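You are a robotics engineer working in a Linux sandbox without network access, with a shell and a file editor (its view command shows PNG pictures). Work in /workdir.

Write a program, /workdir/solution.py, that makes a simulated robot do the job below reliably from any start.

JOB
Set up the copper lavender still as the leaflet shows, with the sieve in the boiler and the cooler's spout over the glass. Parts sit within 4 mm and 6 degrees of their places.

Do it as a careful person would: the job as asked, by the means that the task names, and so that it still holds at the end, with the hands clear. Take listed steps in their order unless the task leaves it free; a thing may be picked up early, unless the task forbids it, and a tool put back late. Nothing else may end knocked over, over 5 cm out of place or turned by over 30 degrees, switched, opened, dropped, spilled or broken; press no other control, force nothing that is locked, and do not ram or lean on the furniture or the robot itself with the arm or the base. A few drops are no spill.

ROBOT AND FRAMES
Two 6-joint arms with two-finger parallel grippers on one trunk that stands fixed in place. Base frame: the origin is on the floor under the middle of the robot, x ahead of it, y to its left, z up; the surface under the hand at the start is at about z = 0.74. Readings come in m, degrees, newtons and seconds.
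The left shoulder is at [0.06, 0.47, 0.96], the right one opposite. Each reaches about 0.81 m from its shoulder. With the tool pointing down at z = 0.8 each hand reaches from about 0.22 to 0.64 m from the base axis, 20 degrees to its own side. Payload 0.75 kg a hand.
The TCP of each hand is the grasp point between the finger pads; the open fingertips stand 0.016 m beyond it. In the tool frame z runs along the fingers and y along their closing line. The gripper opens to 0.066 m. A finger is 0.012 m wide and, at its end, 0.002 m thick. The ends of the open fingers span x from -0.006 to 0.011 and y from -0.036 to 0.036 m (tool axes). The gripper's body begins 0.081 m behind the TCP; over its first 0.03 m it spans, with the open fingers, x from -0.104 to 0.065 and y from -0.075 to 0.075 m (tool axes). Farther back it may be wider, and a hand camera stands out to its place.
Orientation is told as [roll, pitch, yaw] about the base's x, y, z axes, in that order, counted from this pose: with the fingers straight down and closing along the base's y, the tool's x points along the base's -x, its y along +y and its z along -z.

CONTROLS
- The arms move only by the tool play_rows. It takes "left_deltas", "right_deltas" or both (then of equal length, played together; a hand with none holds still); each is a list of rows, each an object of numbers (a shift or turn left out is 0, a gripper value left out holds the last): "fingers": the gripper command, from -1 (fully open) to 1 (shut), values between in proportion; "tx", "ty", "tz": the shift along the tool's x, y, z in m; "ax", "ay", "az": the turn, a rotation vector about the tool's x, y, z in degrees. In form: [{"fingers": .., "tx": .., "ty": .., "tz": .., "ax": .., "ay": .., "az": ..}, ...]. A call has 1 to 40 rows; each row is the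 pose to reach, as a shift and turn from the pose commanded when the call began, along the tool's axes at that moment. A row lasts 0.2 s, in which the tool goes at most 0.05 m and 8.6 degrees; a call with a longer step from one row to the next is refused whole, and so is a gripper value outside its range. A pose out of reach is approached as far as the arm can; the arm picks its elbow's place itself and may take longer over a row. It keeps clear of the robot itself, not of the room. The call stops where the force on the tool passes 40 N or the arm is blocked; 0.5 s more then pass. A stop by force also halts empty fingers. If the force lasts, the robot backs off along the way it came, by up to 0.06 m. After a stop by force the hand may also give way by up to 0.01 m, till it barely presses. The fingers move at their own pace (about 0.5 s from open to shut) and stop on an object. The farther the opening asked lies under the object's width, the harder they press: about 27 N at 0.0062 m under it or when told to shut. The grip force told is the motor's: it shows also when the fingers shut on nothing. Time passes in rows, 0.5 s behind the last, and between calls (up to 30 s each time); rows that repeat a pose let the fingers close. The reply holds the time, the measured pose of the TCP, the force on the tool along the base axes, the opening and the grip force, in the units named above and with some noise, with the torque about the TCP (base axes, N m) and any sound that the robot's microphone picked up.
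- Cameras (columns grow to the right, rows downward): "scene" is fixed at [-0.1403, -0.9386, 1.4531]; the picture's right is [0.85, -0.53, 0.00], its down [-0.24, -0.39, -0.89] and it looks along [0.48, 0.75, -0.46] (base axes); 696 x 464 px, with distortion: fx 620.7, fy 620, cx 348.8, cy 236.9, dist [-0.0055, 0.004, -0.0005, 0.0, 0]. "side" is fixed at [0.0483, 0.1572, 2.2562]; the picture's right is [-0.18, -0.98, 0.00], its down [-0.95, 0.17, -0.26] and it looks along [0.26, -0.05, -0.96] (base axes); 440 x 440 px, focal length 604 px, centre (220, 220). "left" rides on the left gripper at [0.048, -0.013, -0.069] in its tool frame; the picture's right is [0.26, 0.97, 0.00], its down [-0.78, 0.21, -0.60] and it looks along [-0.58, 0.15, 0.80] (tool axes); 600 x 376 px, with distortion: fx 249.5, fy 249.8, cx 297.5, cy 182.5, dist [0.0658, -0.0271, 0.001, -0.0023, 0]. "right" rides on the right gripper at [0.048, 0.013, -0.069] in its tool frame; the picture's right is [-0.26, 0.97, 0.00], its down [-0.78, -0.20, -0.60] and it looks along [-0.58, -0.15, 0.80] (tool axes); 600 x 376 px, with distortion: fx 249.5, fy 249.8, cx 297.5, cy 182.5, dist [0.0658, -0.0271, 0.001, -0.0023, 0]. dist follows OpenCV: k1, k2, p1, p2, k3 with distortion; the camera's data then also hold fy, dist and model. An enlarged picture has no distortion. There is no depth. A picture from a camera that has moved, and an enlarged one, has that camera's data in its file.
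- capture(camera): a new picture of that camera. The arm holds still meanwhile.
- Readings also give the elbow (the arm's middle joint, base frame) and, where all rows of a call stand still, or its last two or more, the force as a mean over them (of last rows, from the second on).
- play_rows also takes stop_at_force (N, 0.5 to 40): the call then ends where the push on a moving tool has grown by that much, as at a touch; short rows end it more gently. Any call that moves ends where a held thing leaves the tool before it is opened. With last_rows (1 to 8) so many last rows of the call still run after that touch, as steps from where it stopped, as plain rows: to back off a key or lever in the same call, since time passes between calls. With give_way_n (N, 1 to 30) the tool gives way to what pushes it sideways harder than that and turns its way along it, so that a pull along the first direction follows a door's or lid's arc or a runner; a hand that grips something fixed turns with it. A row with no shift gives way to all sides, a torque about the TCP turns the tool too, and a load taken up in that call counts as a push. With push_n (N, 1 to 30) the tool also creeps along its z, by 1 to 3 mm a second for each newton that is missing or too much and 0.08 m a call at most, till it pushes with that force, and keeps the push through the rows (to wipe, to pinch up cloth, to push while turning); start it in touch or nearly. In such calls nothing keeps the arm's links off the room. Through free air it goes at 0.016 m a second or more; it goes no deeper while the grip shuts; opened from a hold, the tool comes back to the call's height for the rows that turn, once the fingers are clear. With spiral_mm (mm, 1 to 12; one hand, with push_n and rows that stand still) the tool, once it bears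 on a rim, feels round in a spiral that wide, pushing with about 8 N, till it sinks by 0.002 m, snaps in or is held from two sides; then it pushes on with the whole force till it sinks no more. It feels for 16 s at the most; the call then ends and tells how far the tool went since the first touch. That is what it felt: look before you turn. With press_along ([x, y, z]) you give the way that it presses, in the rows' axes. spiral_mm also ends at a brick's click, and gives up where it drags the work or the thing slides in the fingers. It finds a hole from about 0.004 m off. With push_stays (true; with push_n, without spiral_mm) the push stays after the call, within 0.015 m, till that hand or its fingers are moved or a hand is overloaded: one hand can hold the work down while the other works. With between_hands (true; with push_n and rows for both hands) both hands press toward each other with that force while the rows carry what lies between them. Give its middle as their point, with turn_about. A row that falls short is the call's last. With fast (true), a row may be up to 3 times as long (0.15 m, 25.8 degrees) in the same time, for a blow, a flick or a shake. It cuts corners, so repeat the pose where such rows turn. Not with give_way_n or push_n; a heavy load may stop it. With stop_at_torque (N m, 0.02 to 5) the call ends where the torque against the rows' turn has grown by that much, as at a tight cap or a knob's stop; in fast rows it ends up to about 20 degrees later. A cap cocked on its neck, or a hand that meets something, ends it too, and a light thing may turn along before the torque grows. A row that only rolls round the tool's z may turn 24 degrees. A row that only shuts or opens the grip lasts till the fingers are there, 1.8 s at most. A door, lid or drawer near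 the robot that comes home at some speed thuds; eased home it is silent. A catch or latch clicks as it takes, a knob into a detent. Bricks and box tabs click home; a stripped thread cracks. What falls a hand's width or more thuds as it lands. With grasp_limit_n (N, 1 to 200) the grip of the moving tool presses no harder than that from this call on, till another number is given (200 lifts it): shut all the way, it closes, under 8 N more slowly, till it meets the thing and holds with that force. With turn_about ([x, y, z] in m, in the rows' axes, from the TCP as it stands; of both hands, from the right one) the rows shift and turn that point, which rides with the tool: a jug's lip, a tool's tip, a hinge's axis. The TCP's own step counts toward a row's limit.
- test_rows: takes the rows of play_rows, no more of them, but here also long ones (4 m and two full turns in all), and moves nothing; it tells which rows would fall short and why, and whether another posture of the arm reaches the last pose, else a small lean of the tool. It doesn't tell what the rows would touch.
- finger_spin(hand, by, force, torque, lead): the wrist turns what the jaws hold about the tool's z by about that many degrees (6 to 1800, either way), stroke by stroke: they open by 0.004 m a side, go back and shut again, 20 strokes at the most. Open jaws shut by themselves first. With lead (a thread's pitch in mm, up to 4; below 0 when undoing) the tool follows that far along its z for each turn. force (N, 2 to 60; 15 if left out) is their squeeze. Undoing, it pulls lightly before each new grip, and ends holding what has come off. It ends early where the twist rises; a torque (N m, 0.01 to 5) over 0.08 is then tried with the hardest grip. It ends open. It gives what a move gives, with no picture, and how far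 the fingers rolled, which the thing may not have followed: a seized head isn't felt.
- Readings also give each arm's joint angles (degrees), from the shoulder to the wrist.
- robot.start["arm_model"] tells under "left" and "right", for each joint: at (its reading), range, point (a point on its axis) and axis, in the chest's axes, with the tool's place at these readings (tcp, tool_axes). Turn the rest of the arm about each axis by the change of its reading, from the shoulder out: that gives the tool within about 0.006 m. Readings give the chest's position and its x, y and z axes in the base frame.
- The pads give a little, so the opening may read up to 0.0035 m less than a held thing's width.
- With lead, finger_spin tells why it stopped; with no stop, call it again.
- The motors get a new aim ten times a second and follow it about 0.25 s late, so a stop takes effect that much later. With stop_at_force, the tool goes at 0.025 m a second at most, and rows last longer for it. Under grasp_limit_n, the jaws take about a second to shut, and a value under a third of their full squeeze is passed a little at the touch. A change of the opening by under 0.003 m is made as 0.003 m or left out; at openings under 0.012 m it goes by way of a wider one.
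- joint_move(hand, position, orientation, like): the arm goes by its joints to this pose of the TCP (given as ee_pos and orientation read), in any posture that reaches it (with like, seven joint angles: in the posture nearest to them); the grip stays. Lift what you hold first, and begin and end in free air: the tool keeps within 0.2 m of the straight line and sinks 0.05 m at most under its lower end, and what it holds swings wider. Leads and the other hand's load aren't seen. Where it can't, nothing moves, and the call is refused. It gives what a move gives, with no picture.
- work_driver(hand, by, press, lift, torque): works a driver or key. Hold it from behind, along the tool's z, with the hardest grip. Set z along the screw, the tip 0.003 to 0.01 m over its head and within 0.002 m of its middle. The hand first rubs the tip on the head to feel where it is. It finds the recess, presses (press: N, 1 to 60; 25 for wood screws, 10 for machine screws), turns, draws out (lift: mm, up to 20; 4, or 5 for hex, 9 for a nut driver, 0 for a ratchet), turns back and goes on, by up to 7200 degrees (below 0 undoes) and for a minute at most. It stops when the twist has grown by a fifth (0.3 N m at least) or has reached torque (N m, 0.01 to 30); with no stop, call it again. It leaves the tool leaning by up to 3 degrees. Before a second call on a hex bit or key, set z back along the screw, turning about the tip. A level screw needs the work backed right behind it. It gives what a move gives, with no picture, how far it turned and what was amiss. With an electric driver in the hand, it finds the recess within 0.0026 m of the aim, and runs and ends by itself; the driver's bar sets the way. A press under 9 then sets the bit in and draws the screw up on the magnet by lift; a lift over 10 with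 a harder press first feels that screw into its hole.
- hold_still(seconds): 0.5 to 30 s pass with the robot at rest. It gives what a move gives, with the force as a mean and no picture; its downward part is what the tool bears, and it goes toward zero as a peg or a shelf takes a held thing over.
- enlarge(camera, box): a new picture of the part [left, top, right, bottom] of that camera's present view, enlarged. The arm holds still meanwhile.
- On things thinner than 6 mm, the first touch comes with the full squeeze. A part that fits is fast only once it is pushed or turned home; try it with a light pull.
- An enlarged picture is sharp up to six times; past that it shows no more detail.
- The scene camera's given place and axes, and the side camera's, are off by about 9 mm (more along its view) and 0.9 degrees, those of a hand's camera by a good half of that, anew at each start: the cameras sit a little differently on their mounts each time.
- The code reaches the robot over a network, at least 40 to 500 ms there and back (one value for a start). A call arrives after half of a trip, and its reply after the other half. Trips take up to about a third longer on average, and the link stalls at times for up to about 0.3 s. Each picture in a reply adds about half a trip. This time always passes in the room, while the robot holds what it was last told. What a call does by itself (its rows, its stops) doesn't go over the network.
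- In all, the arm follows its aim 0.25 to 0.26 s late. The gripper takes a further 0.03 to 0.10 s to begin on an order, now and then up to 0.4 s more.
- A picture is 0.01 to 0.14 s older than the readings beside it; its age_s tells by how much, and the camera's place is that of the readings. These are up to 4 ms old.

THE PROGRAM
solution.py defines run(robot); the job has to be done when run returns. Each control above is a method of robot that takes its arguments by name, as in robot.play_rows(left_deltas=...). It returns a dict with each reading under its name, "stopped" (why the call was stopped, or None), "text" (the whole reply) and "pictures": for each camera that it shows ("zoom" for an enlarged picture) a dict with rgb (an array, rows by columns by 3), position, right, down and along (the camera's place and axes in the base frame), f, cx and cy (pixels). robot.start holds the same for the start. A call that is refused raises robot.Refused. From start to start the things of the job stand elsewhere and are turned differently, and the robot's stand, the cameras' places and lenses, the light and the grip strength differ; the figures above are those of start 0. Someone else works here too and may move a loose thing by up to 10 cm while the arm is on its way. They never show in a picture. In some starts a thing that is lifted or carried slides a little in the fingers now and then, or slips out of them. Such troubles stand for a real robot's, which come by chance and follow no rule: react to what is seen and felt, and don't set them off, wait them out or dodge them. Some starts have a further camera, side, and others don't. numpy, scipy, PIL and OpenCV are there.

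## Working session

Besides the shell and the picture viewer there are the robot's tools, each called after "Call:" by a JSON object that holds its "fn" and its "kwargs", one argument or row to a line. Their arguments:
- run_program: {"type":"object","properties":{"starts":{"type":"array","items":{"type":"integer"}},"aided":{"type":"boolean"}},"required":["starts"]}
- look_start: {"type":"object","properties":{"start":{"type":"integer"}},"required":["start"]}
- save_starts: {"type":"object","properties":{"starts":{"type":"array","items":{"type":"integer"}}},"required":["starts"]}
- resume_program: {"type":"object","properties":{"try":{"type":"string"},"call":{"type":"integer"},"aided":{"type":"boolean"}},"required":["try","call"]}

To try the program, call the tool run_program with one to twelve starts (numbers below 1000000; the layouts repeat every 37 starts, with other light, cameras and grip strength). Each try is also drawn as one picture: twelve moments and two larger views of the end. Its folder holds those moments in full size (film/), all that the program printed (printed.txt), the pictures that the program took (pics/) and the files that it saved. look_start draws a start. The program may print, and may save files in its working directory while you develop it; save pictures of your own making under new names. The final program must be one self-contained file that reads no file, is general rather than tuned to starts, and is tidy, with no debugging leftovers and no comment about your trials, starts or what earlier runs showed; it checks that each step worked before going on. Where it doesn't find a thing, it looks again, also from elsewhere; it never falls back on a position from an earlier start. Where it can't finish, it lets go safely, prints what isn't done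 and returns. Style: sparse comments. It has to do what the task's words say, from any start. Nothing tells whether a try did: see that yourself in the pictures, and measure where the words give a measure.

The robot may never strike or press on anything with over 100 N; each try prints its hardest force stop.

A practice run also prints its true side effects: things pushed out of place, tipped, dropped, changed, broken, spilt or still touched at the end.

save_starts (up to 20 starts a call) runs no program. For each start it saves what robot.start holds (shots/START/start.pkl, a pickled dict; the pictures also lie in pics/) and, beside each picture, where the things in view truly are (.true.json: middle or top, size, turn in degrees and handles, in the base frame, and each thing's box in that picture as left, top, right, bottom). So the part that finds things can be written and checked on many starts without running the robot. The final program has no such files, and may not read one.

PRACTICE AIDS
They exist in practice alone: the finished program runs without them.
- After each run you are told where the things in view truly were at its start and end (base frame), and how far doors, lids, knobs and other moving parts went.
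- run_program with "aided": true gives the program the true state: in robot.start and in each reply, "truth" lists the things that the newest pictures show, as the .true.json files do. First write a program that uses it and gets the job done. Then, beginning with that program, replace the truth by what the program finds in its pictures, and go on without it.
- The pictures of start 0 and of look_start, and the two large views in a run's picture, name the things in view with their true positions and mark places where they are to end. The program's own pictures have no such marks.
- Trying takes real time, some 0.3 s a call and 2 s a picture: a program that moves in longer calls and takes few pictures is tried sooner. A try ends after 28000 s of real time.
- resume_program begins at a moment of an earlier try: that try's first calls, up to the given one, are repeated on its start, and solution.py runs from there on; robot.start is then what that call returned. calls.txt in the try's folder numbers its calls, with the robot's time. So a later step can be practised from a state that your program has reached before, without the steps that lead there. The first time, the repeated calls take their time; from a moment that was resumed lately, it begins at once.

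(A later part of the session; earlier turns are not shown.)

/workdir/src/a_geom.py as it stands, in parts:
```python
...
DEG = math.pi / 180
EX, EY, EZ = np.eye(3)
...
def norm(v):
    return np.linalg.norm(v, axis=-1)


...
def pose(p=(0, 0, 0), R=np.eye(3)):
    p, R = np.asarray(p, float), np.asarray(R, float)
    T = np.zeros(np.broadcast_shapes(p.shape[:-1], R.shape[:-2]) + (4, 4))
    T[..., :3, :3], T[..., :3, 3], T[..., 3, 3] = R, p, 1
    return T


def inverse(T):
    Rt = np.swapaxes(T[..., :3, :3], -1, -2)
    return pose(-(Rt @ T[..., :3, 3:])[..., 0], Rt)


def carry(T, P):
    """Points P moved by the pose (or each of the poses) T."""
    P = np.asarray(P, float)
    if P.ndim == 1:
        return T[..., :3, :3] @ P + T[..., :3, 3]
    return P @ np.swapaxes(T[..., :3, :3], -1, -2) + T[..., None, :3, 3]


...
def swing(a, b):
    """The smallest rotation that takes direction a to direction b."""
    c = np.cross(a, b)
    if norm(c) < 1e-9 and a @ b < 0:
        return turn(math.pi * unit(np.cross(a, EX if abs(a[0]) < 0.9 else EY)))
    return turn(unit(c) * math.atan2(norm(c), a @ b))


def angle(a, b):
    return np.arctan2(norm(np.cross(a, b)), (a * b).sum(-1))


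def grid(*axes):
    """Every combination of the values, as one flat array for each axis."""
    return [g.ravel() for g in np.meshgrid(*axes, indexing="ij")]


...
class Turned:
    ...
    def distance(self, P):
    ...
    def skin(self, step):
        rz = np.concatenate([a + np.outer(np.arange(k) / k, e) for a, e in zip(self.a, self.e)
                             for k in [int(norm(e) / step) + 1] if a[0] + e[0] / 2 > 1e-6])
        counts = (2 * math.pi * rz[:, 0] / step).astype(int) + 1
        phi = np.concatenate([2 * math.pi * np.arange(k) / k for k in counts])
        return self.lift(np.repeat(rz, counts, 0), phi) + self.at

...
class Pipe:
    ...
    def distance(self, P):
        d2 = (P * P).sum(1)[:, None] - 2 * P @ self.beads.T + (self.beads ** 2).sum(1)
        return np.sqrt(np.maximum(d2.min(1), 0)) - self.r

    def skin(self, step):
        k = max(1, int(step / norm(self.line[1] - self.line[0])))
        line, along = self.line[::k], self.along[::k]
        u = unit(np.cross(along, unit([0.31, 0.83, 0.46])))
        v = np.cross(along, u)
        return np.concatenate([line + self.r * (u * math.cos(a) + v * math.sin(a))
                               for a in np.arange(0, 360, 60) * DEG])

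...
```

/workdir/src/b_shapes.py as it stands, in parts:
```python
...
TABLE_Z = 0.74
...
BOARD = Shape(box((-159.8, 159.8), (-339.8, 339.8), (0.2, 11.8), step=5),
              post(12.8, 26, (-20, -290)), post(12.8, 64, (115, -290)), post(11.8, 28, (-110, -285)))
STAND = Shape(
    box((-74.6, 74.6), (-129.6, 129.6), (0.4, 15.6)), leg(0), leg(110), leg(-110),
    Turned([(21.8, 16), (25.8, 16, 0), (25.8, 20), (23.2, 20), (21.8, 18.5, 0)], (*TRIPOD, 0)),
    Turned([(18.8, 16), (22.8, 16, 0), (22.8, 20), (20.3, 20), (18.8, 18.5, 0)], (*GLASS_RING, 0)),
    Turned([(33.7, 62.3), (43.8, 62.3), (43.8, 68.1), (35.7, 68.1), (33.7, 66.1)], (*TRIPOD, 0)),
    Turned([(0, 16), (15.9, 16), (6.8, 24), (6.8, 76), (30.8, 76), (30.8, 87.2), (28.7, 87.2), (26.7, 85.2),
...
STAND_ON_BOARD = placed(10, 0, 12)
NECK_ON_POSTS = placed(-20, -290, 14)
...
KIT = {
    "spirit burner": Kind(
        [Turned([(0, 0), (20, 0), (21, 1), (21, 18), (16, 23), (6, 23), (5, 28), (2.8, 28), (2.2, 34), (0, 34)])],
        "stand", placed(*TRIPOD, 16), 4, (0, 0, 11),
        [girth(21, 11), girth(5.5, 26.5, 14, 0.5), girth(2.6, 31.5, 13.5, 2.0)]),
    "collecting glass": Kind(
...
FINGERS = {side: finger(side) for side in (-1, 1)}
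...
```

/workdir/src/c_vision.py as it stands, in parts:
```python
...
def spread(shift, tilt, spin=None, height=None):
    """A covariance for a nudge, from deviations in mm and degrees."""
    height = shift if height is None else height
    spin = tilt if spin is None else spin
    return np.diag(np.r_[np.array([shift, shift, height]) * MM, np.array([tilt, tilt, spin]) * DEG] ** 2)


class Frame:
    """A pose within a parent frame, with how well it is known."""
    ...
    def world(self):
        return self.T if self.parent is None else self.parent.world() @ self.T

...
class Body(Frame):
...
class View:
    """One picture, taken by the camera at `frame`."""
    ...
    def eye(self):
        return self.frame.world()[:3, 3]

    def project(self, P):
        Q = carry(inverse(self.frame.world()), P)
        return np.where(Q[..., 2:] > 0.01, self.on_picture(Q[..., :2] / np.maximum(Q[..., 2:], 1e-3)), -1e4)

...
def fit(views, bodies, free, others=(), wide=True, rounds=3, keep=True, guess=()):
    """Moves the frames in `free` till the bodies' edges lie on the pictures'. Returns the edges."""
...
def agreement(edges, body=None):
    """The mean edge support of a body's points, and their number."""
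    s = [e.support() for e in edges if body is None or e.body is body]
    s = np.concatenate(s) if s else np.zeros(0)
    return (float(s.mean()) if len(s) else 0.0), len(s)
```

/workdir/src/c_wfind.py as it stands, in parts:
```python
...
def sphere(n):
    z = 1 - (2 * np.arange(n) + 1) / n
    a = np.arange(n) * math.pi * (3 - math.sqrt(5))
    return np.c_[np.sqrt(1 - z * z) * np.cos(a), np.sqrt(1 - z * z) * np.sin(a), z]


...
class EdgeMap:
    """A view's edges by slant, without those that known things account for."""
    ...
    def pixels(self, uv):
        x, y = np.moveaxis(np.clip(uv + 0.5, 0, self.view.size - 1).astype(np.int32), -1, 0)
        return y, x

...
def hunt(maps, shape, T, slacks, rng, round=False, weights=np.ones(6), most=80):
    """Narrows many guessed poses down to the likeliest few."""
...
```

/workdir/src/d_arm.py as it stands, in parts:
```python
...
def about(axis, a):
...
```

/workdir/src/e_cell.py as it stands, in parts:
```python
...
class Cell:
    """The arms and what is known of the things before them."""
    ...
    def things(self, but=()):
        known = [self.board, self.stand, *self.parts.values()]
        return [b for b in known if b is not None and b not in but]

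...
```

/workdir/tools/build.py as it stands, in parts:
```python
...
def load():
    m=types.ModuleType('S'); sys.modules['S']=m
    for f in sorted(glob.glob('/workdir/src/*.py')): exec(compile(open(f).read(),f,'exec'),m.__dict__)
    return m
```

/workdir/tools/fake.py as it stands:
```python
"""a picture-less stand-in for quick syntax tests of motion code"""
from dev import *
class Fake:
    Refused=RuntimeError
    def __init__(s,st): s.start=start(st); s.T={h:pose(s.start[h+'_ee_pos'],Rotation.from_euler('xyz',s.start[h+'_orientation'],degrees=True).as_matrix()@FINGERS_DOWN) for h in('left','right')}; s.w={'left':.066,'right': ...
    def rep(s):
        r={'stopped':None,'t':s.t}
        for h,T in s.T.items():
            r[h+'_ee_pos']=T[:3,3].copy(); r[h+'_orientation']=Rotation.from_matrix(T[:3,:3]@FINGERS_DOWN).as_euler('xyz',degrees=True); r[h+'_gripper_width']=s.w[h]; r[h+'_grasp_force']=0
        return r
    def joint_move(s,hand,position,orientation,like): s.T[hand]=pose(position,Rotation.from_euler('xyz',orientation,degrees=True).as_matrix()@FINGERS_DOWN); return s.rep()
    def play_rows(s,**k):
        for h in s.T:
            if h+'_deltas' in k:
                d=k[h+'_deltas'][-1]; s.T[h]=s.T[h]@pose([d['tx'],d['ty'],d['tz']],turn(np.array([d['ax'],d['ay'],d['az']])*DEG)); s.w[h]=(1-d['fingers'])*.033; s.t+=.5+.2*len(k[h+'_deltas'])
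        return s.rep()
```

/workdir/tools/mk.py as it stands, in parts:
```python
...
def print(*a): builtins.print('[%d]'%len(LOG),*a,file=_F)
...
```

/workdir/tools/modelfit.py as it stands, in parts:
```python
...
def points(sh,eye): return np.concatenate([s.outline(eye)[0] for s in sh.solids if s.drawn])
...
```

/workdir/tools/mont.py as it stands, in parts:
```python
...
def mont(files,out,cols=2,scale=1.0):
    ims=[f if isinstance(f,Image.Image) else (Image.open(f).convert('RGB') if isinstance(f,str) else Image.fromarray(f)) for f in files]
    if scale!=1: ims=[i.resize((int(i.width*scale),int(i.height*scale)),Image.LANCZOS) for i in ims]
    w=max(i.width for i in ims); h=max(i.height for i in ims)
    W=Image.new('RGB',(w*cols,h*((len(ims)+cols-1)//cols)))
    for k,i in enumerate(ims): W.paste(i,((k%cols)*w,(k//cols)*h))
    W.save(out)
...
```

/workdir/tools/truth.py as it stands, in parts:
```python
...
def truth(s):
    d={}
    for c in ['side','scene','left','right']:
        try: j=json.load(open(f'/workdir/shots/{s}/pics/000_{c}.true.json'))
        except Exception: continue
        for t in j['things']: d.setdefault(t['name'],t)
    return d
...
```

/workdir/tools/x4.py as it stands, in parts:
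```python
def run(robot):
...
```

Call:
{"fn": "run_program", "kwargs": {
  "starts": [2,3,4,7,11,15,16,27,28,36]
}}

```text
start 2: the program ran to its end; ended at 109 s after 71 calls; force stops 0; side effects: none; picture: runs/010_start2/film.png
truly, at the start (base frame, m): spirit burner middle [0.395, -0.065, 0.769], turned 28.0 degrees; boiler middle [0.624, 0.34, 0.779], turned -23.0 degrees; sieve middle [0.407, 0.037, 0.769], turned 93.0 degrees; column middle [0.405, 0.378, 0.768], turned 1.0 degrees; onion head middle [0.522, 0.403, 0.764], turned -71.0 degrees; cooler middle [0.647, -0.21, 0.788], turned -90.0 degrees; cooling coil middle [0.545, -0.21, 0.799], turned -90.0 degrees; swan neck middle [0.598, -0.31, 0.802], turned -180.0 degrees; thermometer middle [0.337, -0.159, 0.753], turned 83.0 degrees; collecting glass middle [0.462, -0.255, 0.776], turned 102.0 degrees; still stand middle [0.56, -0.02, 0.795], turned -90.0 degrees; lavender still board middle [0.55, -0.02, 0.772], turned -90.0 degrees
truly, at the end (base frame, m): spirit burner middle [0.395, -0.065, 0.769], turned 28.0 degrees; boiler middle [0.624, 0.34, 0.779], turned -23.0 degrees; sieve middle [0.407, 0.037, 0.769], turned 93.0 degrees; column middle [0.405, 0.378, 0.768], turned 1.0 degrees; onion head middle [0.522, 0.403, 0.764], turned -71.0 degrees; cooler middle [0.647, -0.21, 0.788], turned -90.0 degrees; cooling coil middle [0.545, -0.21, 0.799], turned -90.0 degrees; swan neck middle [0.598, -0.31, 0.802], turned -180.0 degrees; thermometer middle [0.337, -0.159, 0.753], turned 83.0 degrees; collecting glass middle [0.462, -0.255, 0.776], turned 102.0 degrees

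start 3: the program ran to its end; ended at 104 s after 71 calls; force stops 0; side effects: none; picture: runs/010_start3/film.png
truly, at the start (base frame, m): spirit burner middle [0.363, -0.041, 0.757], turned 42.0 degrees; boiler middle [0.655, 0.123, 0.784], turned -32.0 degrees; sieve middle [0.377, 0.072, 0.765], turned 111.0 degrees; column middle [0.534, 0.073, 0.775], turned 101.0 degrees; onion head middle [0.519, 0.304, 0.765], turned -141.0 degrees; cooler middle [0.614, -0.332, 0.788], turned -178.0 degrees; cooling coil middle [0.539, -0.321, 0.799], turned -80.0 degrees; swan neck middle [0.598, -0.41, 0.802], turned -180.0 degrees; thermometer middle [0.4, -0.228, 0.765], turned -136.0 degrees; collecting glass middle [0.399, -0.142, 0.776], turned 55.0 degrees; still stand middle [0.56, -0.12, 0.795], turned -90.0 degrees; lavender still board middle [0.55, -0.12, 0.772], turned -90.0 degrees
truly, at the end (base frame, m): spirit burner middle [0.363, -0.041, 0.757], turned 42.0 degrees; boiler middle [0.655, 0.123, 0.784], turned -32.0 degrees; sieve middle [0.377, 0.072, 0.765], turned 111.0 degrees; column middle [0.534, 0.073, 0.775], turned 101.0 degrees; onion head middle [0.519, 0.304, 0.765], turned -141.0 degrees; cooler middle [0.614, -0.332, 0.788], turned -178.0 degrees; cooling coil middle [0.539, -0.321, 0.799], turned -80.0 degrees; swan neck middle [0.598, -0.41, 0.802], turned -180.0 degrees; thermometer middle [0.4, -0.228, 0.765], turned -136.0 degrees; collecting glass middle [0.399, -0.142, 0.776], turned 55.0 degrees

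start 4: the program ran to its end; ended at 102 s after 71 calls; force stops 0; side effects: none; picture: runs/010_start4/film.png
truly, at the start (base frame, m): spirit burner middle [0.516, 0.182, 0.769], turned 22.0 degrees; boiler middle [0.652, 0.335, 0.78], turned 156.0 degrees; sieve middle [0.452, 0.3, 0.769], turned 88.0 degrees; column middle [0.671, 0.168, 0.775], turned 155.0 degrees; onion head middle [0.53, 0.255, 0.782], turned -90.0 degrees; cooler middle [0.631, -0.22, 0.788], turned 124.0 degrees; cooling coil middle [0.525, -0.234, 0.799], turned 40.0 degrees; swan neck middle [0.597, -0.31, 0.802], turned 180.0 degrees; thermometer middle [0.451, -0.101, 0.765], turned 131.0 degrees; collecting glass middle [0.347, -0.252, 0.758], turned 92.0 degrees
truly, at the end (base frame, m): spirit burner middle [0.516, 0.182, 0.769], turned 22.0 degrees; boiler middle [0.652, 0.335, 0.78], turned 156.0 degrees; sieve middle [0.452, 0.3, 0.769], turned 88.0 degrees; column middle [0.671, 0.168, 0.775], turned 155.0 degrees; onion head middle [0.53, 0.255, 0.782], turned -90.0 degrees; cooler middle [0.631, -0.22, 0.788], turned 124.0 degrees; cooling coil middle [0.525, -0.234, 0.799], turned 40.0 degrees; swan neck middle [0.597, -0.31, 0.802], turned 180.0 degrees; thermometer middle [0.451, -0.101, 0.765], turned 131.0 degrees; collecting glass middle [0.347, -0.252, 0.758], turned 92.0 degrees

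start 7: the program ran to its end; ended at 91 s after 71 calls; force stops 0; side effects: none; picture: runs/010_start7/film.png
truly, at the start (base frame, m): spirit burner middle [0.442, 0.011, 0.769], turned 1.0 degrees; boiler middle [0.656, 0.305, 0.784], turned -60.0 degrees; sieve middle [0.401, 0.222, 0.769], turned 150.0 degrees; column middle [0.59, 0.163, 0.775], turned -90.0 degrees; onion head middle [0.542, 0.268, 0.782], turned -4.0 degrees; cooler middle [0.547, -0.423, 0.768], turned 174.0 degrees; cooling coil middle [0.569, -0.252, 0.799], turned -167.0 degrees; swan neck middle [0.597, -0.31, 0.802], turned 180.0 degrees; thermometer middle [0.422, -0.348, 0.765], turned -75.0 degrees; collecting glass middle [0.33, -0.144, 0.757], turned 93.0 degrees; still stand middle [0.56, -0.02, 0.795], turned -90.0 degrees; lavender still board middle [0.55, -0.02, 0.772], turned -90.0 degrees
truly, at the end (base frame, m): spirit burner middle [0.442, 0.011, 0.769], turned 1.0 degrees; boiler middle [0.656, 0.305, 0.784], turned -60.0 degrees; sieve middle [0.401, 0.222, 0.769], turned 150.0 degrees; column middle [0.59, 0.163, 0.775], turned -90.0 degrees; onion head middle [0.542, 0.268, 0.782], turned -4.0 degrees; cooler middle [0.547, -0.423, 0.768], turned 174.0 degrees; cooling coil middle [0.569, -0.252, 0.799], turned -167.0 degrees; swan neck middle [0.597, -0.31, 0.802], turned 180.0 degrees; thermometer middle [0.422, -0.348, 0.765], turned -75.0 degrees; collecting glass middle [0.33, -0.144, 0.757], turned 93.0 degrees

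start 11: the program ran to its end; ended at 124 s after 71 calls; force stops 0; side effects: none; picture: runs/010_start11/film.png
truly, at the start (base frame, m): spirit burner middle [0.396, 0.171, 0.769], turned 127.0 degrees; boiler middle [0.667, 0.234, 0.784], turned 6.0 degrees; sieve middle [0.368, 0.024, 0.763], turned -124.0 degrees; column middle [0.541, 0.226, 0.775], turned -26.0 degrees; onion head middle [0.439, 0.341, 0.776], turned 178.0 degrees; cooler middle [0.64, -0.226, 0.788], turned 66.0 degrees; cooling coil middle [0.521, -0.21, 0.799], turned -94.0 degrees; swan neck middle [0.598, -0.31, 0.802], turned -180.0 degrees; thermometer middle [0.342, -0.108, 0.753], turned 131.0 degrees; collecting glass middle [0.362, -0.257, 0.764], turned 117.0 degrees; still stand middle [0.56, -0.02, 0.795], turned -90.0 degrees; lavender still board middle [0.55, -0.02, 0.772], turned -90.0 degrees
truly, at the end (base frame, m): spirit burner middle [0.396, 0.171, 0.769], turned 127.0 degrees; boiler middle [0.667, 0.234, 0.784], turned 6.0 degrees; sieve middle [0.368, 0.024, 0.763], turned -124.0 degrees; column middle [0.541, 0.226, 0.775], turned -26.0 degrees; onion head middle [0.439, 0.341, 0.776], turned 178.0 degrees; cooler middle [0.64, -0.226, 0.788], turned 66.0 degrees; cooling coil middle [0.521, -0.21, 0.799], turned -94.0 degrees; swan neck middle [0.598, -0.31, 0.802], turned -180.0 degrees; thermometer middle [0.342, -0.108, 0.753], turned 131.0 degrees; collecting glass middle [0.362, -0.257, 0.764], turned 117.0 degrees

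start 15: the program ran to its end; ended at 121 s after 71 calls; force stops 0; side effects: none; picture: runs/010_start15/film.png
truly, at the start (base frame, m): spirit burner middle [0.367, 0.153, 0.757], turned -154.0 degrees; boiler middle [0.666, 0.127, 0.784], turned -93.0 degrees; sieve middle [0.439, -0.026, 0.769], turned -51.0 degrees; column middle [0.548, 0.119, 0.775], turned 55.0 degrees; onion head middle [0.467, 0.217, 0.782], turned 148.0 degrees; cooler middle [0.603, -0.332, 0.788], turned 2.0 degrees; cooling coil middle [0.693, -0.193, 0.799], turned 0.0 degrees; swan neck middle [0.597, -0.41, 0.802], turned 180.0 degrees; thermometer middle [0.331, -0.339, 0.753], turned -10.0 degrees; collecting glass middle [0.472, -0.345, 0.776], turned -169.0 degrees; still stand middle [0.56, -0.12, 0.795], turned -90.0 degrees; lavender still board middle [0.55, -0.12, 0.772], turned -90.0 degrees
truly, at the end (base frame, m): spirit burner middle [0.367, 0.153, 0.757], turned -154.0 degrees; boiler middle [0.666, 0.127, 0.784], turned -93.0 degrees; sieve middle [0.439, -0.026, 0.769], turned -51.0 degrees; column middle [0.548, 0.119, 0.775], turned 55.0 degrees; onion head middle [0.467, 0.217, 0.782], turned 148.0 degrees; cooler middle [0.603, -0.332, 0.788], turned 2.0 degrees; cooling coil middle [0.693, -0.193, 0.799], turned 0.0 degrees; swan neck middle [0.597, -0.41, 0.802], turned 180.0 degrees; thermometer middle [0.331, -0.339, 0.753], turned -10.0 degrees; collecting glass middle [0.472, -0.345, 0.776], turned -169.0 degrees

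start 16: the program ran to its end; ended at 97 s after 71 calls; force stops 0; side effects: none; picture: runs/010_start16/film.png
truly, at the start (base frame, m): spirit burner middle [0.366, 0.118, 0.762], turned -39.0 degrees; boiler middle [0.645, 0.155, 0.784], turned -90.0 degrees; sieve middle [0.376, 0.006, 0.764], turned 64.0 degrees; column middle [0.54, 0.064, 0.775], turned -126.0 degrees; onion head middle [0.493, 0.242, 0.776], turned -114.0 degrees; cooler middle [0.648, -0.322, 0.788], turned 125.0 degrees; cooling coil middle [0.689, -0.166, 0.799], turned -172.0 degrees; swan neck middle [0.597, -0.41, 0.802], turned 180.0 degrees; thermometer middle [0.385, -0.364, 0.753], turned -23.0 degrees; collecting glass middle [0.43, -0.228, 0.776], turned -85.0 degrees; still stand middle [0.56, -0.12, 0.795], turned -90.0 degrees; lavender still board middle [0.55, -0.12, 0.772], turned -90.0 degrees
truly, at the end (base frame, m): spirit burner middle [0.366, 0.118, 0.762], turned -39.0 degrees; boiler middle [0.645, 0.155, 0.784], turned -90.0 degrees; sieve middle [0.376, 0.006, 0.764], turned 64.0 degrees; column middle [0.54, 0.064, 0.775], turned -126.0 degrees; onion head middle [0.493, 0.242, 0.776], turned -114.0 degrees; cooler middle [0.648, -0.322, 0.788], turned 125.0 degrees; cooling coil middle [0.689, -0.166, 0.799], turned -172.0 degrees; swan neck middle [0.597, -0.41, 0.802], turned 180.0 degrees; thermometer middle [0.385, -0.364, 0.753], turned -23.0 degrees; collecting glass middle [0.43, -0.228, 0.776], turned -85.0 degrees

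start 27: the program ran to its end; ended at 97 s after 71 calls; force stops 0; side effects: none; picture: runs/010_start27/film.png
truly, at the start (base frame, m): spirit burner middle [0.411, 0.068, 0.769], turned -60.0 degrees; boiler middle [0.645, 0.205, 0.784], turned -90.0 degrees; sieve middle [0.429, -0.091, 0.769], turned 20.0 degrees; column middle [0.542, 0.175, 0.775], turned -77.0 degrees; onion head middle [0.525, 0.345, 0.764], turned 16.0 degrees; cooler middle [0.534, -0.257, 0.788], turned -96.0 degrees; cooling coil middle [0.526, -0.466, 0.761], turned 178.0 degrees; swan neck middle [0.597, -0.36, 0.802], turned 180.0 degrees; thermometer middle [0.366, -0.173, 0.755], turned -94.0 degrees; collecting glass middle [0.438, -0.297, 0.776], turned 8.0 degrees; still stand middle [0.56, -0.07, 0.795], turned -90.0 degrees; lavender still board middle [0.55, -0.07, 0.772], turned -90.0 degrees
truly, at the end (base frame, m): spirit burner middle [0.411, 0.068, 0.769], turned -60.0 degrees; boiler middle [0.645, 0.205, 0.784], turned -90.0 degrees; sieve middle [0.429, -0.091, 0.769], turned 20.0 degrees; column middle [0.542, 0.175, 0.775], turned -77.0 degrees; onion head middle [0.525, 0.345, 0.764], turned 16.0 degrees; cooler middle [0.534, -0.257, 0.788], turned -96.0 degrees; cooling coil middle [0.526, -0.466, 0.761], turned 178.0 degrees; swan neck middle [0.597, -0.36, 0.802], turned 180.0 degrees; thermometer middle [0.366, -0.173, 0.755], turned -94.0 degrees; collecting glass middle [0.438, -0.297, 0.776], turned 8.0 degrees

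start 28: the program ran to its end; ended at 95 s after 71 calls; force stops 0; side effects: none; picture: runs/010_start28/film.png
truly, at the start (base frame, m): spirit burner middle [0.378, 0.052, 0.765], turned -45.0 degrees; boiler middle [0.666, 0.229, 0.784], turned 86.0 degrees; sieve middle [0.353, 0.262, 0.757], turned 111.0 degrees; column middle [0.566, 0.16, 0.775], turned 19.0 degrees; onion head middle [0.53, 0.255, 0.782], turned -90.0 degrees; cooler middle [0.661, -0.238, 0.788], turned -157.0 degrees; cooling coil middle [0.528, -0.206, 0.799], turned -19.0 degrees; swan neck middle [0.598, -0.31, 0.802], turned -180.0 degrees; thermometer middle [0.472, -0.291, 0.765], turned 20.0 degrees; collecting glass middle [0.331, -0.019, 0.757], turned 88.0 degrees; still stand middle [0.56, -0.02, 0.795], turned -90.0 degrees; lavender still board middle [0.55, -0.02, 0.772], turned -90.0 degrees
truly, at the end (base frame, m): spirit burner middle [0.378, 0.052, 0.765], turned -45.0 degrees; boiler middle [0.666, 0.229, 0.784], turned 86.0 degrees; sieve middle [0.353, 0.262, 0.757], turned 111.0 degrees; column middle [0.566, 0.16, 0.775], turned 19.0 degrees; onion head middle [0.53, 0.255, 0.782], turned -90.0 degrees; cooler middle [0.661, -0.238, 0.788], turned -157.0 degrees; cooling coil middle [0.528, -0.206, 0.799], turned -19.0 degrees; swan neck middle [0.598, -0.31, 0.802], turned -180.0 degrees; thermometer middle [0.472, -0.291, 0.765], turned 20.0 degrees; collecting glass middle [0.331, -0.019, 0.757], turned 88.0 degrees

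start 36: the program ran to its end; ended at 102 s after 73 calls; force stops 0; side effects: none; picture: runs/010_start36/film.png
truly, at the start (base frame, m): spirit burner middle [0.365, -0.141, 0.757], turned 76.0 degrees; boiler middle [0.645, 0.055, 0.784], turned -90.0 degrees; sieve middle [0.363, 0.084, 0.757], turned -175.0 degrees; column middle [0.59, -0.037, 0.775], turned -90.0 degrees; onion head middle [0.451, 0.118, 0.782], turned 79.0 degrees; cooler middle [0.667, -0.436, 0.788], turned 157.0 degrees; cooling coil middle [0.682, -0.21, 0.799], turned -38.0 degrees; swan neck middle [0.598, -0.51, 0.802], turned -180.0 degrees; thermometer middle [0.442, -0.3, 0.765], turned 151.0 degrees; collecting glass middle [0.329, -0.489, 0.757], turned -91.0 degrees; still stand middle [0.56, -0.22, 0.795], turned -90.0 degrees; lavender still board middle [0.55, -0.22, 0.772], turned -90.0 degrees
truly, at the end (base frame, m): spirit burner middle [0.365, -0.141, 0.757], turned 76.0 degrees; boiler middle [0.645, 0.055, 0.784], turned -90.0 degrees; sieve middle [0.363, 0.084, 0.757], turned -175.0 degrees; column middle [0.59, -0.037, 0.775], turned -90.0 degrees; onion head middle [0.451, 0.118, 0.782], turned 79.0 degrees; cooler middle [0.667, -0.436, 0.788], turned 157.0 degrees; cooling coil middle [0.682, -0.21, 0.799], turned -38.0 degrees; swan neck middle [0.598, -0.51, 0.802], turned -180.0 degrees; thermometer middle [0.442, -0.3, 0.765], turned 151.0 degrees; collecting glass middle [0.329, -0.489, 0.757], turned -91.0 degrees
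```

```bash
cd /workdir; cat runs/010_start2/dbg.txt; grep -h -E "support|stand|^\[[0-9]+\] t " runs/010_start{3,4,7,11,15,16,27,28,36}/dbg.txt | cut -c1-90 | paste -sd' ' | fold -w 230; du -sh runs/010_start2; df -h /workdir | tail -1
```

```text
[1] 2 /workdir/runs/010_start2
[6] right mount [ 0.9  -3.24 -0.67 -0.35 -0.11  0.27] (0.7504427312082921, 297)
[8] right mount [ 0.72 -3.14 -0.22 -0.31 -0.14  0.36] (0.7231385139422426, 307)
[10] right mount [ 0.64 -3.07  0.08 -0.27 -0.18  0.42] (0.6872049434258333, 315)
[11] right stand [ 0.576 -0.034  0.745] [0.39 0.31 0.29]
[12] support 0.5670678294975532
[16] left mount [  5.7   -4.18 -10.14   0.29   0.     0.22] (0.7484913881712077, 254)
[18] left mount [  5.6   -4.16 -10.08   0.27   0.02   0.23] (0.6652404623956704, 280)
[20] left mount [ 5.47 -4.2  -9.86  0.23  0.04  0.18] (0.64832554427499, 294)
[21] left stand [ 0.566 -0.034  0.757] [0.37 0.3  0.25]
[22] support 0.512545504097652
[22] t 28.517000675201416 1.88096024
[24] left settle [ 0.5 -0.3  0.7 -0.1 -0.4  0. ] 0.53 740
[27] left settle [ 0.   0.9 -0.2 -0.1 -0.1  0. ] 0.55 702
[30] left settle [-2.   0.6 -0.2  0.   0.2  0.2] 0.58 718
[33] left settle [ 2.  -0.5 -1.  -0.1 -0.2 -0. ] 0.74 211
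[36] left settle [ 2.1  2.4  0.9 -0.5 -0.1  0.3] 0.55 609
[39] left settle [-0.1 -0.1  0.6 -0.  -0.2 -0.1] 0.52 774
[42] left settle [-0.2 -1.4 -0.1  0.   0.  -0.1] 0.45 495
[45] left settle [-0.4 -0.3 -0.2  0.   0.1 -0. ] 0.47 541
[49] right settle [-1.7 -1.4 -0.7 -0.   0.3  0.1] 0.60 719
[52] right settle [-1.3  2.1  0.1  0.2  0.1 -0. ] 0.57 785
[55] right settle [ 0.1  0.4 -1.8 -0.  -0.   0.1] 0.56 774
[58] right settle [ 0.3  0.2 -0.1  0.   0.  -0.2] 0.62 497
[61] right settle [ 0.1 -1.5  1.6 -0.   0.1 -0.2] 0.59 628
[64] right settle [0.4 0.8 0.  0.1 0.  0. ] 0.59 710
[67] right settle [-0.6  0.5  0.3  0.1  0.1 -0.1] 0.60 220
[70] right settle [ 0.3 -2.1 -0.   0.1  0.1 -0. ] 0.60 285
[73] t 98.79357266426086 3.63826644 109.1
[11] right stand [ 0.564 -0.112  0.754] [0.37 0.2  0.2 ] [12] support 0.5330927932234232 [21] left stand [ 0.545 -0.122  0.746] [0.39 0.22 0.19] [22] support 0.5724078081737531 [22] t 29.127503395080566 1.86459081 [73] t 101.51451
15852356 3.55700375 104.2 [11] right stand [ 0.57  -0.01   0.762] [0.4  0.19 0.19] [12] support 0.5834772793356687 [21] left stand [ 0.568 -0.015  0.743] [0.43 0.35 0.22] [22] support 0.5738471749267876 [22] t 28.21203851699829 1.
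81185396 [73] t 100.30702710151672 3.47367017 101.5 [11] right stand [ 0.566 -0.014  0.747] [0.31 0.27 0.2 ] [12] support 0.44812351110433063 [21] left stand [ 0.561 -0.009  0.737] [0.38 0.31 0.22] [22] support 0.49579961487873875
 [22] t 24.982590913772583 1.89344955 [73] t 82.33695197105408 3.563806999 90.6 [11] right stand [ 0.584 -0.029  0.747] [0.39 0.3  0.29] [12] support 0.5795967040301229 [21] left stand [ 0.559 -0.011  0.734] [0.41 0.32 0.17] [22] 
support 0.6027385224009439 [22] t 31.83343529701233 1.88690833 [73] t 101.22511577606201 3.496839929 123.7 [11] right stand [ 0.544 -0.125  0.744] [0.37 0.28 0.19] [12] support 0.5558544479644522 [21] left stand [ 0.562 -0.119  0.
736] [0.38 0.32 0.27] [22] support 0.547392343484983 [22] t 32.09750771522522 1.86910742 [73] t 107.09648752212524 3.50725086 121.1 [11] right stand [ 0.56  -0.125  0.74 ] [0.32 0.2  0.2 ] [12] support 0.5591316293111676 [21] left
 stand [ 0.562 -0.143  0.773] [0.4  0.16 0.16] [22] support 0.5699461614975259 [22] t 25.532270669937134 1.85703245 [73] t 89.87308740615845 3.527558819 97.2 [11] right stand [ 0.557 -0.089  0.732] [0.32 0.26 0.18] [12] support 0.
4648286290791726 [21] left stand [ 0.551 -0.068  0.741] [0.44 0.38 0.34] [22] support 0.5420262014159997 [22] t 27.01018500328064 1.796808648 [73] t 92.22294211387634 3.402767358 97.2 [11] right stand [ 0.552 -0.005  0.753] [0.38 
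0.31 0.23] [12] support 0.5431744400730278 [21] left stand [ 0.55  -0.03   0.746] [0.39 0.39 0.2 ] [22] support 0.5424030657670231 [22] t 24.891781330108643 1.905046408 [73] t 89.88848614692688 3.664121498 95.3 [11] right stand [ 
0.569 -0.204  0.746] [0.31 0.3  0.24] [12] support 0.5849317274821902 [21] left stand [ 0.56  -0.217  0.745] [0.42 0.39 0.18] [22] support 0.6090514126568085 [22] t 25.126781702041626 1.817474369 [75] t 90.70267367362976 3.5520785
89 101.5
52M	runs/010_start2
/dev/vda        252G  2.7G   79G   4% /
```

```bash
cd /workdir; cat > src/f_locate.py <<'E'
# ---------------------------------------------------------------- locating the loose parts

SURE = 0.36


def ground(board, P):
    """The height of the board or the table under the points."""
    Q = carry(inverse(board.T), P)
    return TABLE_Z + 0.012 * ((np.abs(Q[..., 0]) < 0.16) & (np.abs(Q[..., 1]) < 0.34))


def attitudes(kind, upright):
    """The ways that a loose part may be turned."""
    yaws = np.arange(1 if kind.round else 12) * 30 * DEG
    if upright:
        return about(2, yaws)
    return np.array([swing(EZ, axis) @ R for axis in sphere(70) for R in about(2, yaws[::3 if kind.seat is not None else 1])])


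def resting(board, shape, spots, turns):
    """Poses of the shape over each spot, turned in each way, down on the ground."""
    rise = -((shape.corners - shape.centre) @ turns[:, 2].T).min(0)
    centre = np.c_[spots[:, :2], ground(board, spots)][:, None] + np.outer(rise, EZ)
    return pose(centre - turns @ shape.centre, turns).reshape(-1, 4, 4)


def busy_spots(maps, spots, most):
    """The spots that show the most edges in all pictures."""
    total = seen = 0
    for m in maps:
        y, x = m.pixels(m.view.project(spots))
        density = cv2.GaussianBlur(m.strength, (0, 0), 0.012 * m.scale) * m.scale
        total, seen = total + np.sqrt(density[y, x]) * m.open[y, x], seen + m.open[y, x]
    return spots[np.argsort(-total / (seen + 0.3))[:most]]


def overlap(a, b):
    """How deep two bodies reach into each other."""
    if norm(a.centre() - b.centre()) > a.shape.radius + b.shape.radius:
        return 0.0
    P = carry(inverse(b.world()) @ a.world(), a.shape.skin(0.006))
    return max(0.0, -b.shape.distance(P).min())


def evidence(edges):
    """The edge support of a fit, lessened where little of the body was in sight."""
    support, count = agreement(edges)
    return support * count / (count + 25)


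def locate(cell, names, views, spots):
    """Looks for the named parts near the spots, and enters those that the pictures leave no doubt about."""
    for name in names:
        cell.parts.pop(name, None)
    for upright in (True, False):
        wanted = [n for n in names if n not in cell.parts]
        if not wanted:
            break
        maps = [EdgeMap(v, (v.eye()[2] - TABLE_Z - 0.03) / 0.85, cell.things(), cell.parts.values()) for v in views]
        likely = busy_spots(maps, spots, 250 * len(wanted) + 300 if upright else 150 * len(wanted) + 100)
        found = []
        for name in wanted:
            kind = KIT[name]
            T = resting(cell.board, kind.shape, likely, attitudes(kind, upright))
            T, score = hunt(maps, kind.shape, T, [0.006, 0.004, 0.002], cell.rng, kind.round, most=100)
            for k in np.nonzero(score[:4] > 0.7 * score[0])[0]:
                body = Body(name, kind.shape, T[k], cov=spread(3, 7))
                worth = evidence(fit(views, [body], [body], cell.things()))
                lowest = carry(body.T, kind.shape.corners)
                hover = (lowest[:, 2] - ground(cell.board, lowest)).min()
                found.append((worth - 10 * max(abs(hover) - 0.006, 0), body, score[k], hover))
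        found.sort(key=lambda f: -f[0])
        CANDIDATES.append(found)  #dbg
        for worth, body, *_ in found:
            rivals = list(cell.parts.values())
            if (worth > SURE + 0.06 * upright and body.name not in cell.parts
                    and all(norm(body.centre() - b.centre()) > 0.025 for b in rivals)):
                cell.parts[body.name] = body
                body.worth = worth  #dbg
CANDIDATES = []  #dbg
E
cat > tools/surv.py <<'E'
from fake import *
import S
def true_pose_err(s,body,board):
    t=truth(s); tb=t['lavender still board']['centre']; Wt=pose([tb[0],tb[1],.74])@inverse(board.T)
    if body.name not in t: return None
    c=carry(Wt,body.centre()); ax=(Wt@body.world())[:3,2]
    return (c-t[body.name]['centre'])*1e3, angle(ax,EZ)/DEG, t[body.name]['tilt']
def load_survey(s,run='010'):
    L=pickle.load(open(f'/workdir/runs/{run}_start{s}/log.pkl','rb')); X=L[-1][2]; c=Cell(Fake(s))
    c.board=Body('board',BOARD,X['board']); c.stand=Body('stand',STAND,X['board']@STAND_ON_BOARD); out=[]
    for o in X['V']:
        tool=Frame(o['tool'],cov=o['cov']); vs=[]
        for j,key in((0,o['arm']),(1,'zoom')):
            v=View(L[o['i']+j][2]['pictures'][key],Frame(o['mount'],tool)); v.screens=[Body("finger", FINGERS[k], pose(EY * k * o['opening'] / 2), tool) for k in (-1, 1)]; vs.append(v)
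        out.append((o['k'],*vs))
    return c,out
if __name__=='__main__':
  for s in map(int,sys.argv[1:]):
    c,V=load_survey(s); t=time.time(); S.CANDIDATES.clear()
    x,y=grid(np.arange(-.3,.19,.007),np.arange(-.52,.52,.007)); spots=carry(c.board.T,np.c_[x,y,0*x+.028])
    b=Body('swan neck',KIT['swan neck'].shape,c.board.T@NECK_ON_POSTS,cov=spread(2,2)); vs=[z for k,w,z in V]
    b.worth=evidence(fit(vs,[b],[b],c.things())); c.parts[b.name]=b
    locate(c,[n for n in KIT if n!='swan neck'],vs,spots)
    print('start',s,'%.1fs'%(time.time()-t),'missing',[n for n in KIT if n not in c.parts])
    for n,b in c.parts.items():
        e=true_pose_err(s,b,c.board); oth=[f[0] for F in S.CANDIDATES for f in F if f[1].name==n and norm(f[1].centre()-b.centre())>.02]; riv=[f[0] for F in S.CANDIDATES for f in F if f[1].name!=n and norm(f[1].centre()-b.centre())<.025]
        print('  %-16s %.2f (else %.2f rival %.2f)'%(n,b.worth,max(oth+[0]),max(riv+[0])),*(() if e is None else (e[0].round(),'tilt %.0f/%.0f'%e[1:])))
    for n in KIT:
        if n not in c.parts:
            for F in S.CANDIDATES:
                for f in F:
                    if f[1].name==n: e=true_pose_err(s,f[1],c.board); print('   ?',n,'%.2f %.2f %.3f'%(f[0],f[2],f[3]),e[0].round(),'tilt %.0f/%.0f'%e[1:])
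E
cd tools; export OMP_NUM_THREADS=1 OPENBLAS_NUM_THREADS=1; python surv.py 2 > /tmp/a & python surv.py 27 > /tmp/b; wait; cat /tmp/a /tmp/b
```

```text
start 2 18.3s missing ['column']
  swan neck        0.56 (else 0.00 rival 0.00) [-1.  0.  2.] tilt 1/0
  collecting glass 0.58 (else 0.00 rival 0.00) [-0. -0.  1.] tilt 0/0
  cooler           0.58 (else 0.56 rival 0.15) [ 0. -0.  1.] tilt 0/0
  thermometer      0.55 (else 0.26 rival 0.00) [-1. -1.  1.] tilt 2/0
  sieve            0.53 (else 0.00 rival 0.00) [-1.  1.  1.] tilt 0/0
  spirit burner    0.50 (else 0.00 rival 0.26) [-1. -0.  1.] tilt 0/0
  boiler           0.47 (else 0.00 rival 0.21) [0. 1. 0.] tilt 16/17
  onion head       0.43 (else 0.15 rival 0.27) [-0.  1.  0.] tilt 120/121
  cooling coil     0.41 (else 0.00 rival 0.23) [-0. -1.  1.] tilt 0/0
   ? column 0.21 0.27 0.019 [219. -35.  20.] tilt 17/90
   ? column 0.18 0.23 0.001 [ 138. -586.   12.] tilt 12/90
   ? column 0.15 0.26 0.000 [ 146. -578.    8.] tilt 2/90
   ? column 0.27 0.29 -0.007 [116.  20.   0.] tilt 120/90
   ? column 0.23 0.26 0.002 [ 141. -590.   15.] tilt 167/90
   ? column 0.21 0.27 -0.005 [ 145. -582.   11.] tilt 156/90
   ? column 0.14 0.26 0.008 [ 145. -578.   20.] tilt 16/90
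start 27 19.8s missing ['thermometer']
  swan neck        0.56 (else 0.00 rival 0.00) [ 0. -0.  1.] tilt 0/0
  collecting glass 0.50 (else 0.00 rival 0.14) [-0. -0.  0.] tilt 1/0
  boiler           0.50 (else 0.00 rival 0.00) [-1.  1.  0.] tilt 0/0
  cooler           0.50 (else 0.49 rival 0.00) [0. 0. 1.] tilt 0/0
  sieve            0.49 (else 0.00 rival 0.00) [-1. -0.  0.] tilt 1/0
  spirit burner    0.45 (else 0.00 rival 0.25) [-1.  0.  0.] tilt 0/0
  onion head       0.45 (else 0.16 rival 0.00) [-2.  2.  0.] tilt 121/121
  cooling coil     0.42 (else 0.30 rival 0.27) [-0. -2. -2.] tilt 89/90
  column           0.41 (else 0.00 rival 0.16) [-0.  1. -0.] tilt 0/0
   ? thermometer 0.25 0.29 0.002 [ 44. 242.  12.] tilt 18/90
   ? thermometer 0.14 0.31 -0.014 [  69. -127.   -4.] tilt 19/90
   ? thermometer 0.14 0.28 -0.012 [  72. -126.   -4.] tilt 29/90
   ? thermometer 0.08 0.33 -0.019 [  72. -122.   -9.] tilt 14/90
   ? thermometer 0.34 0.39 -0.001 [-1.  1. -0.] tilt 92/90
   ? thermometer 0.27 0.29 0.009 [ 165. -302.    8.] tilt 80/90
   ? thermometer 0.26 0.28 -0.012 [362.  42.  -8.] tilt 126/90
   ? thermometer 0.15 0.30 0.016 [ 161. -305.   20.] tilt 118/90
```

```bash
cd /workdir/tools; export OMP_NUM_THREADS=1 OPENBLAS_NUM_THREADS=1; cat > t1.py <<'E'
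from surv import *
import cProfile,pstats
c,V=load_survey(2); vs=[z for k,w,z in V]
x,y=grid(np.arange(-.3,.19,.007),np.arange(-.52,.52,.007)); spots=carry(c.board.T,np.c_[x,y,0*x+.028])
b=Body('swan neck',KIT['swan neck'].shape,c.board.T@NECK_ON_POSTS,cov=spread(2,2)); c.parts[b.name]=b
cProfile.run("locate(c,[n for n in KIT if n!='swan neck'],vs,spots)",'/tmp/p'); pstats.Stats('/tmp/p').sort_stats('cumtime').print_stats(16)
maps=[EdgeMap(v,(v.eye()[2]-.77)/.85,c.things(),c.parts.values()) for v in vs]
sp=busy_spots(maps,spots,400); ims=[]
for m in maps[:4]+maps[4:8:3]:
    im=m.view.rgb.copy(); im[m.open==0]//=2; im[m.strength>.3]=(0,0,255)
    for u in m.view.project(sp): cv2.circle(im,tuple(u.astype(int).tolist()),1,(0,255,0),-1)
    ims.append(im)
mont(ims,'../view/a.png',2,1)
E
python t1.py | grep -E "workdir|seconds" | cut -c1-130
```

```text
         4268719 function calls (4243433 primitive calls) in 18.730 seconds
        1    0.003    0.003   18.723   18.723 /workdir/src/f_locate.py:51(locate)
       12    0.002    0.000   10.055    0.838 /workdir/src/c_wfind.py:119(hunt)
      108    0.001    0.000    9.974    0.092 /workdir/src/c_wfind.py:98(likeness)
     1836    0.004    0.000    9.965    0.005 /workdir/src/c_wfind.py:99(<genexpr>)
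     1728    4.538    0.003    9.961    0.006 /workdir/src/c_wfind.py:81(match)
       32    4.752    0.149    5.588    0.175 /workdir/src/c_wfind.py:45(__init__)
       28    0.045    0.002    2.882    0.103 /workdir/src/c_vision.py:200(fit)
     1065    0.138    0.000    2.705    0.003 /workdir/src/c_vision.py:104(__init__)
   128290    0.116    0.000    1.653    0.000 /workdir/src/c_wfind.py:13(sketch)
     7059    0.276    0.000    1.502    0.000 /workdir/src/a_geom.py:290(blocks)
     2311    0.224    0.000    1.443    0.001 /workdir/src/c_wfind.py:67(field)
      864    0.051    0.000    1.316    0.002 /workdir/src/c_vision.py:88(hidden)
     2709    0.285    0.000    1.071    0.000 /workdir/src/a_geom.py:114(outline)
```

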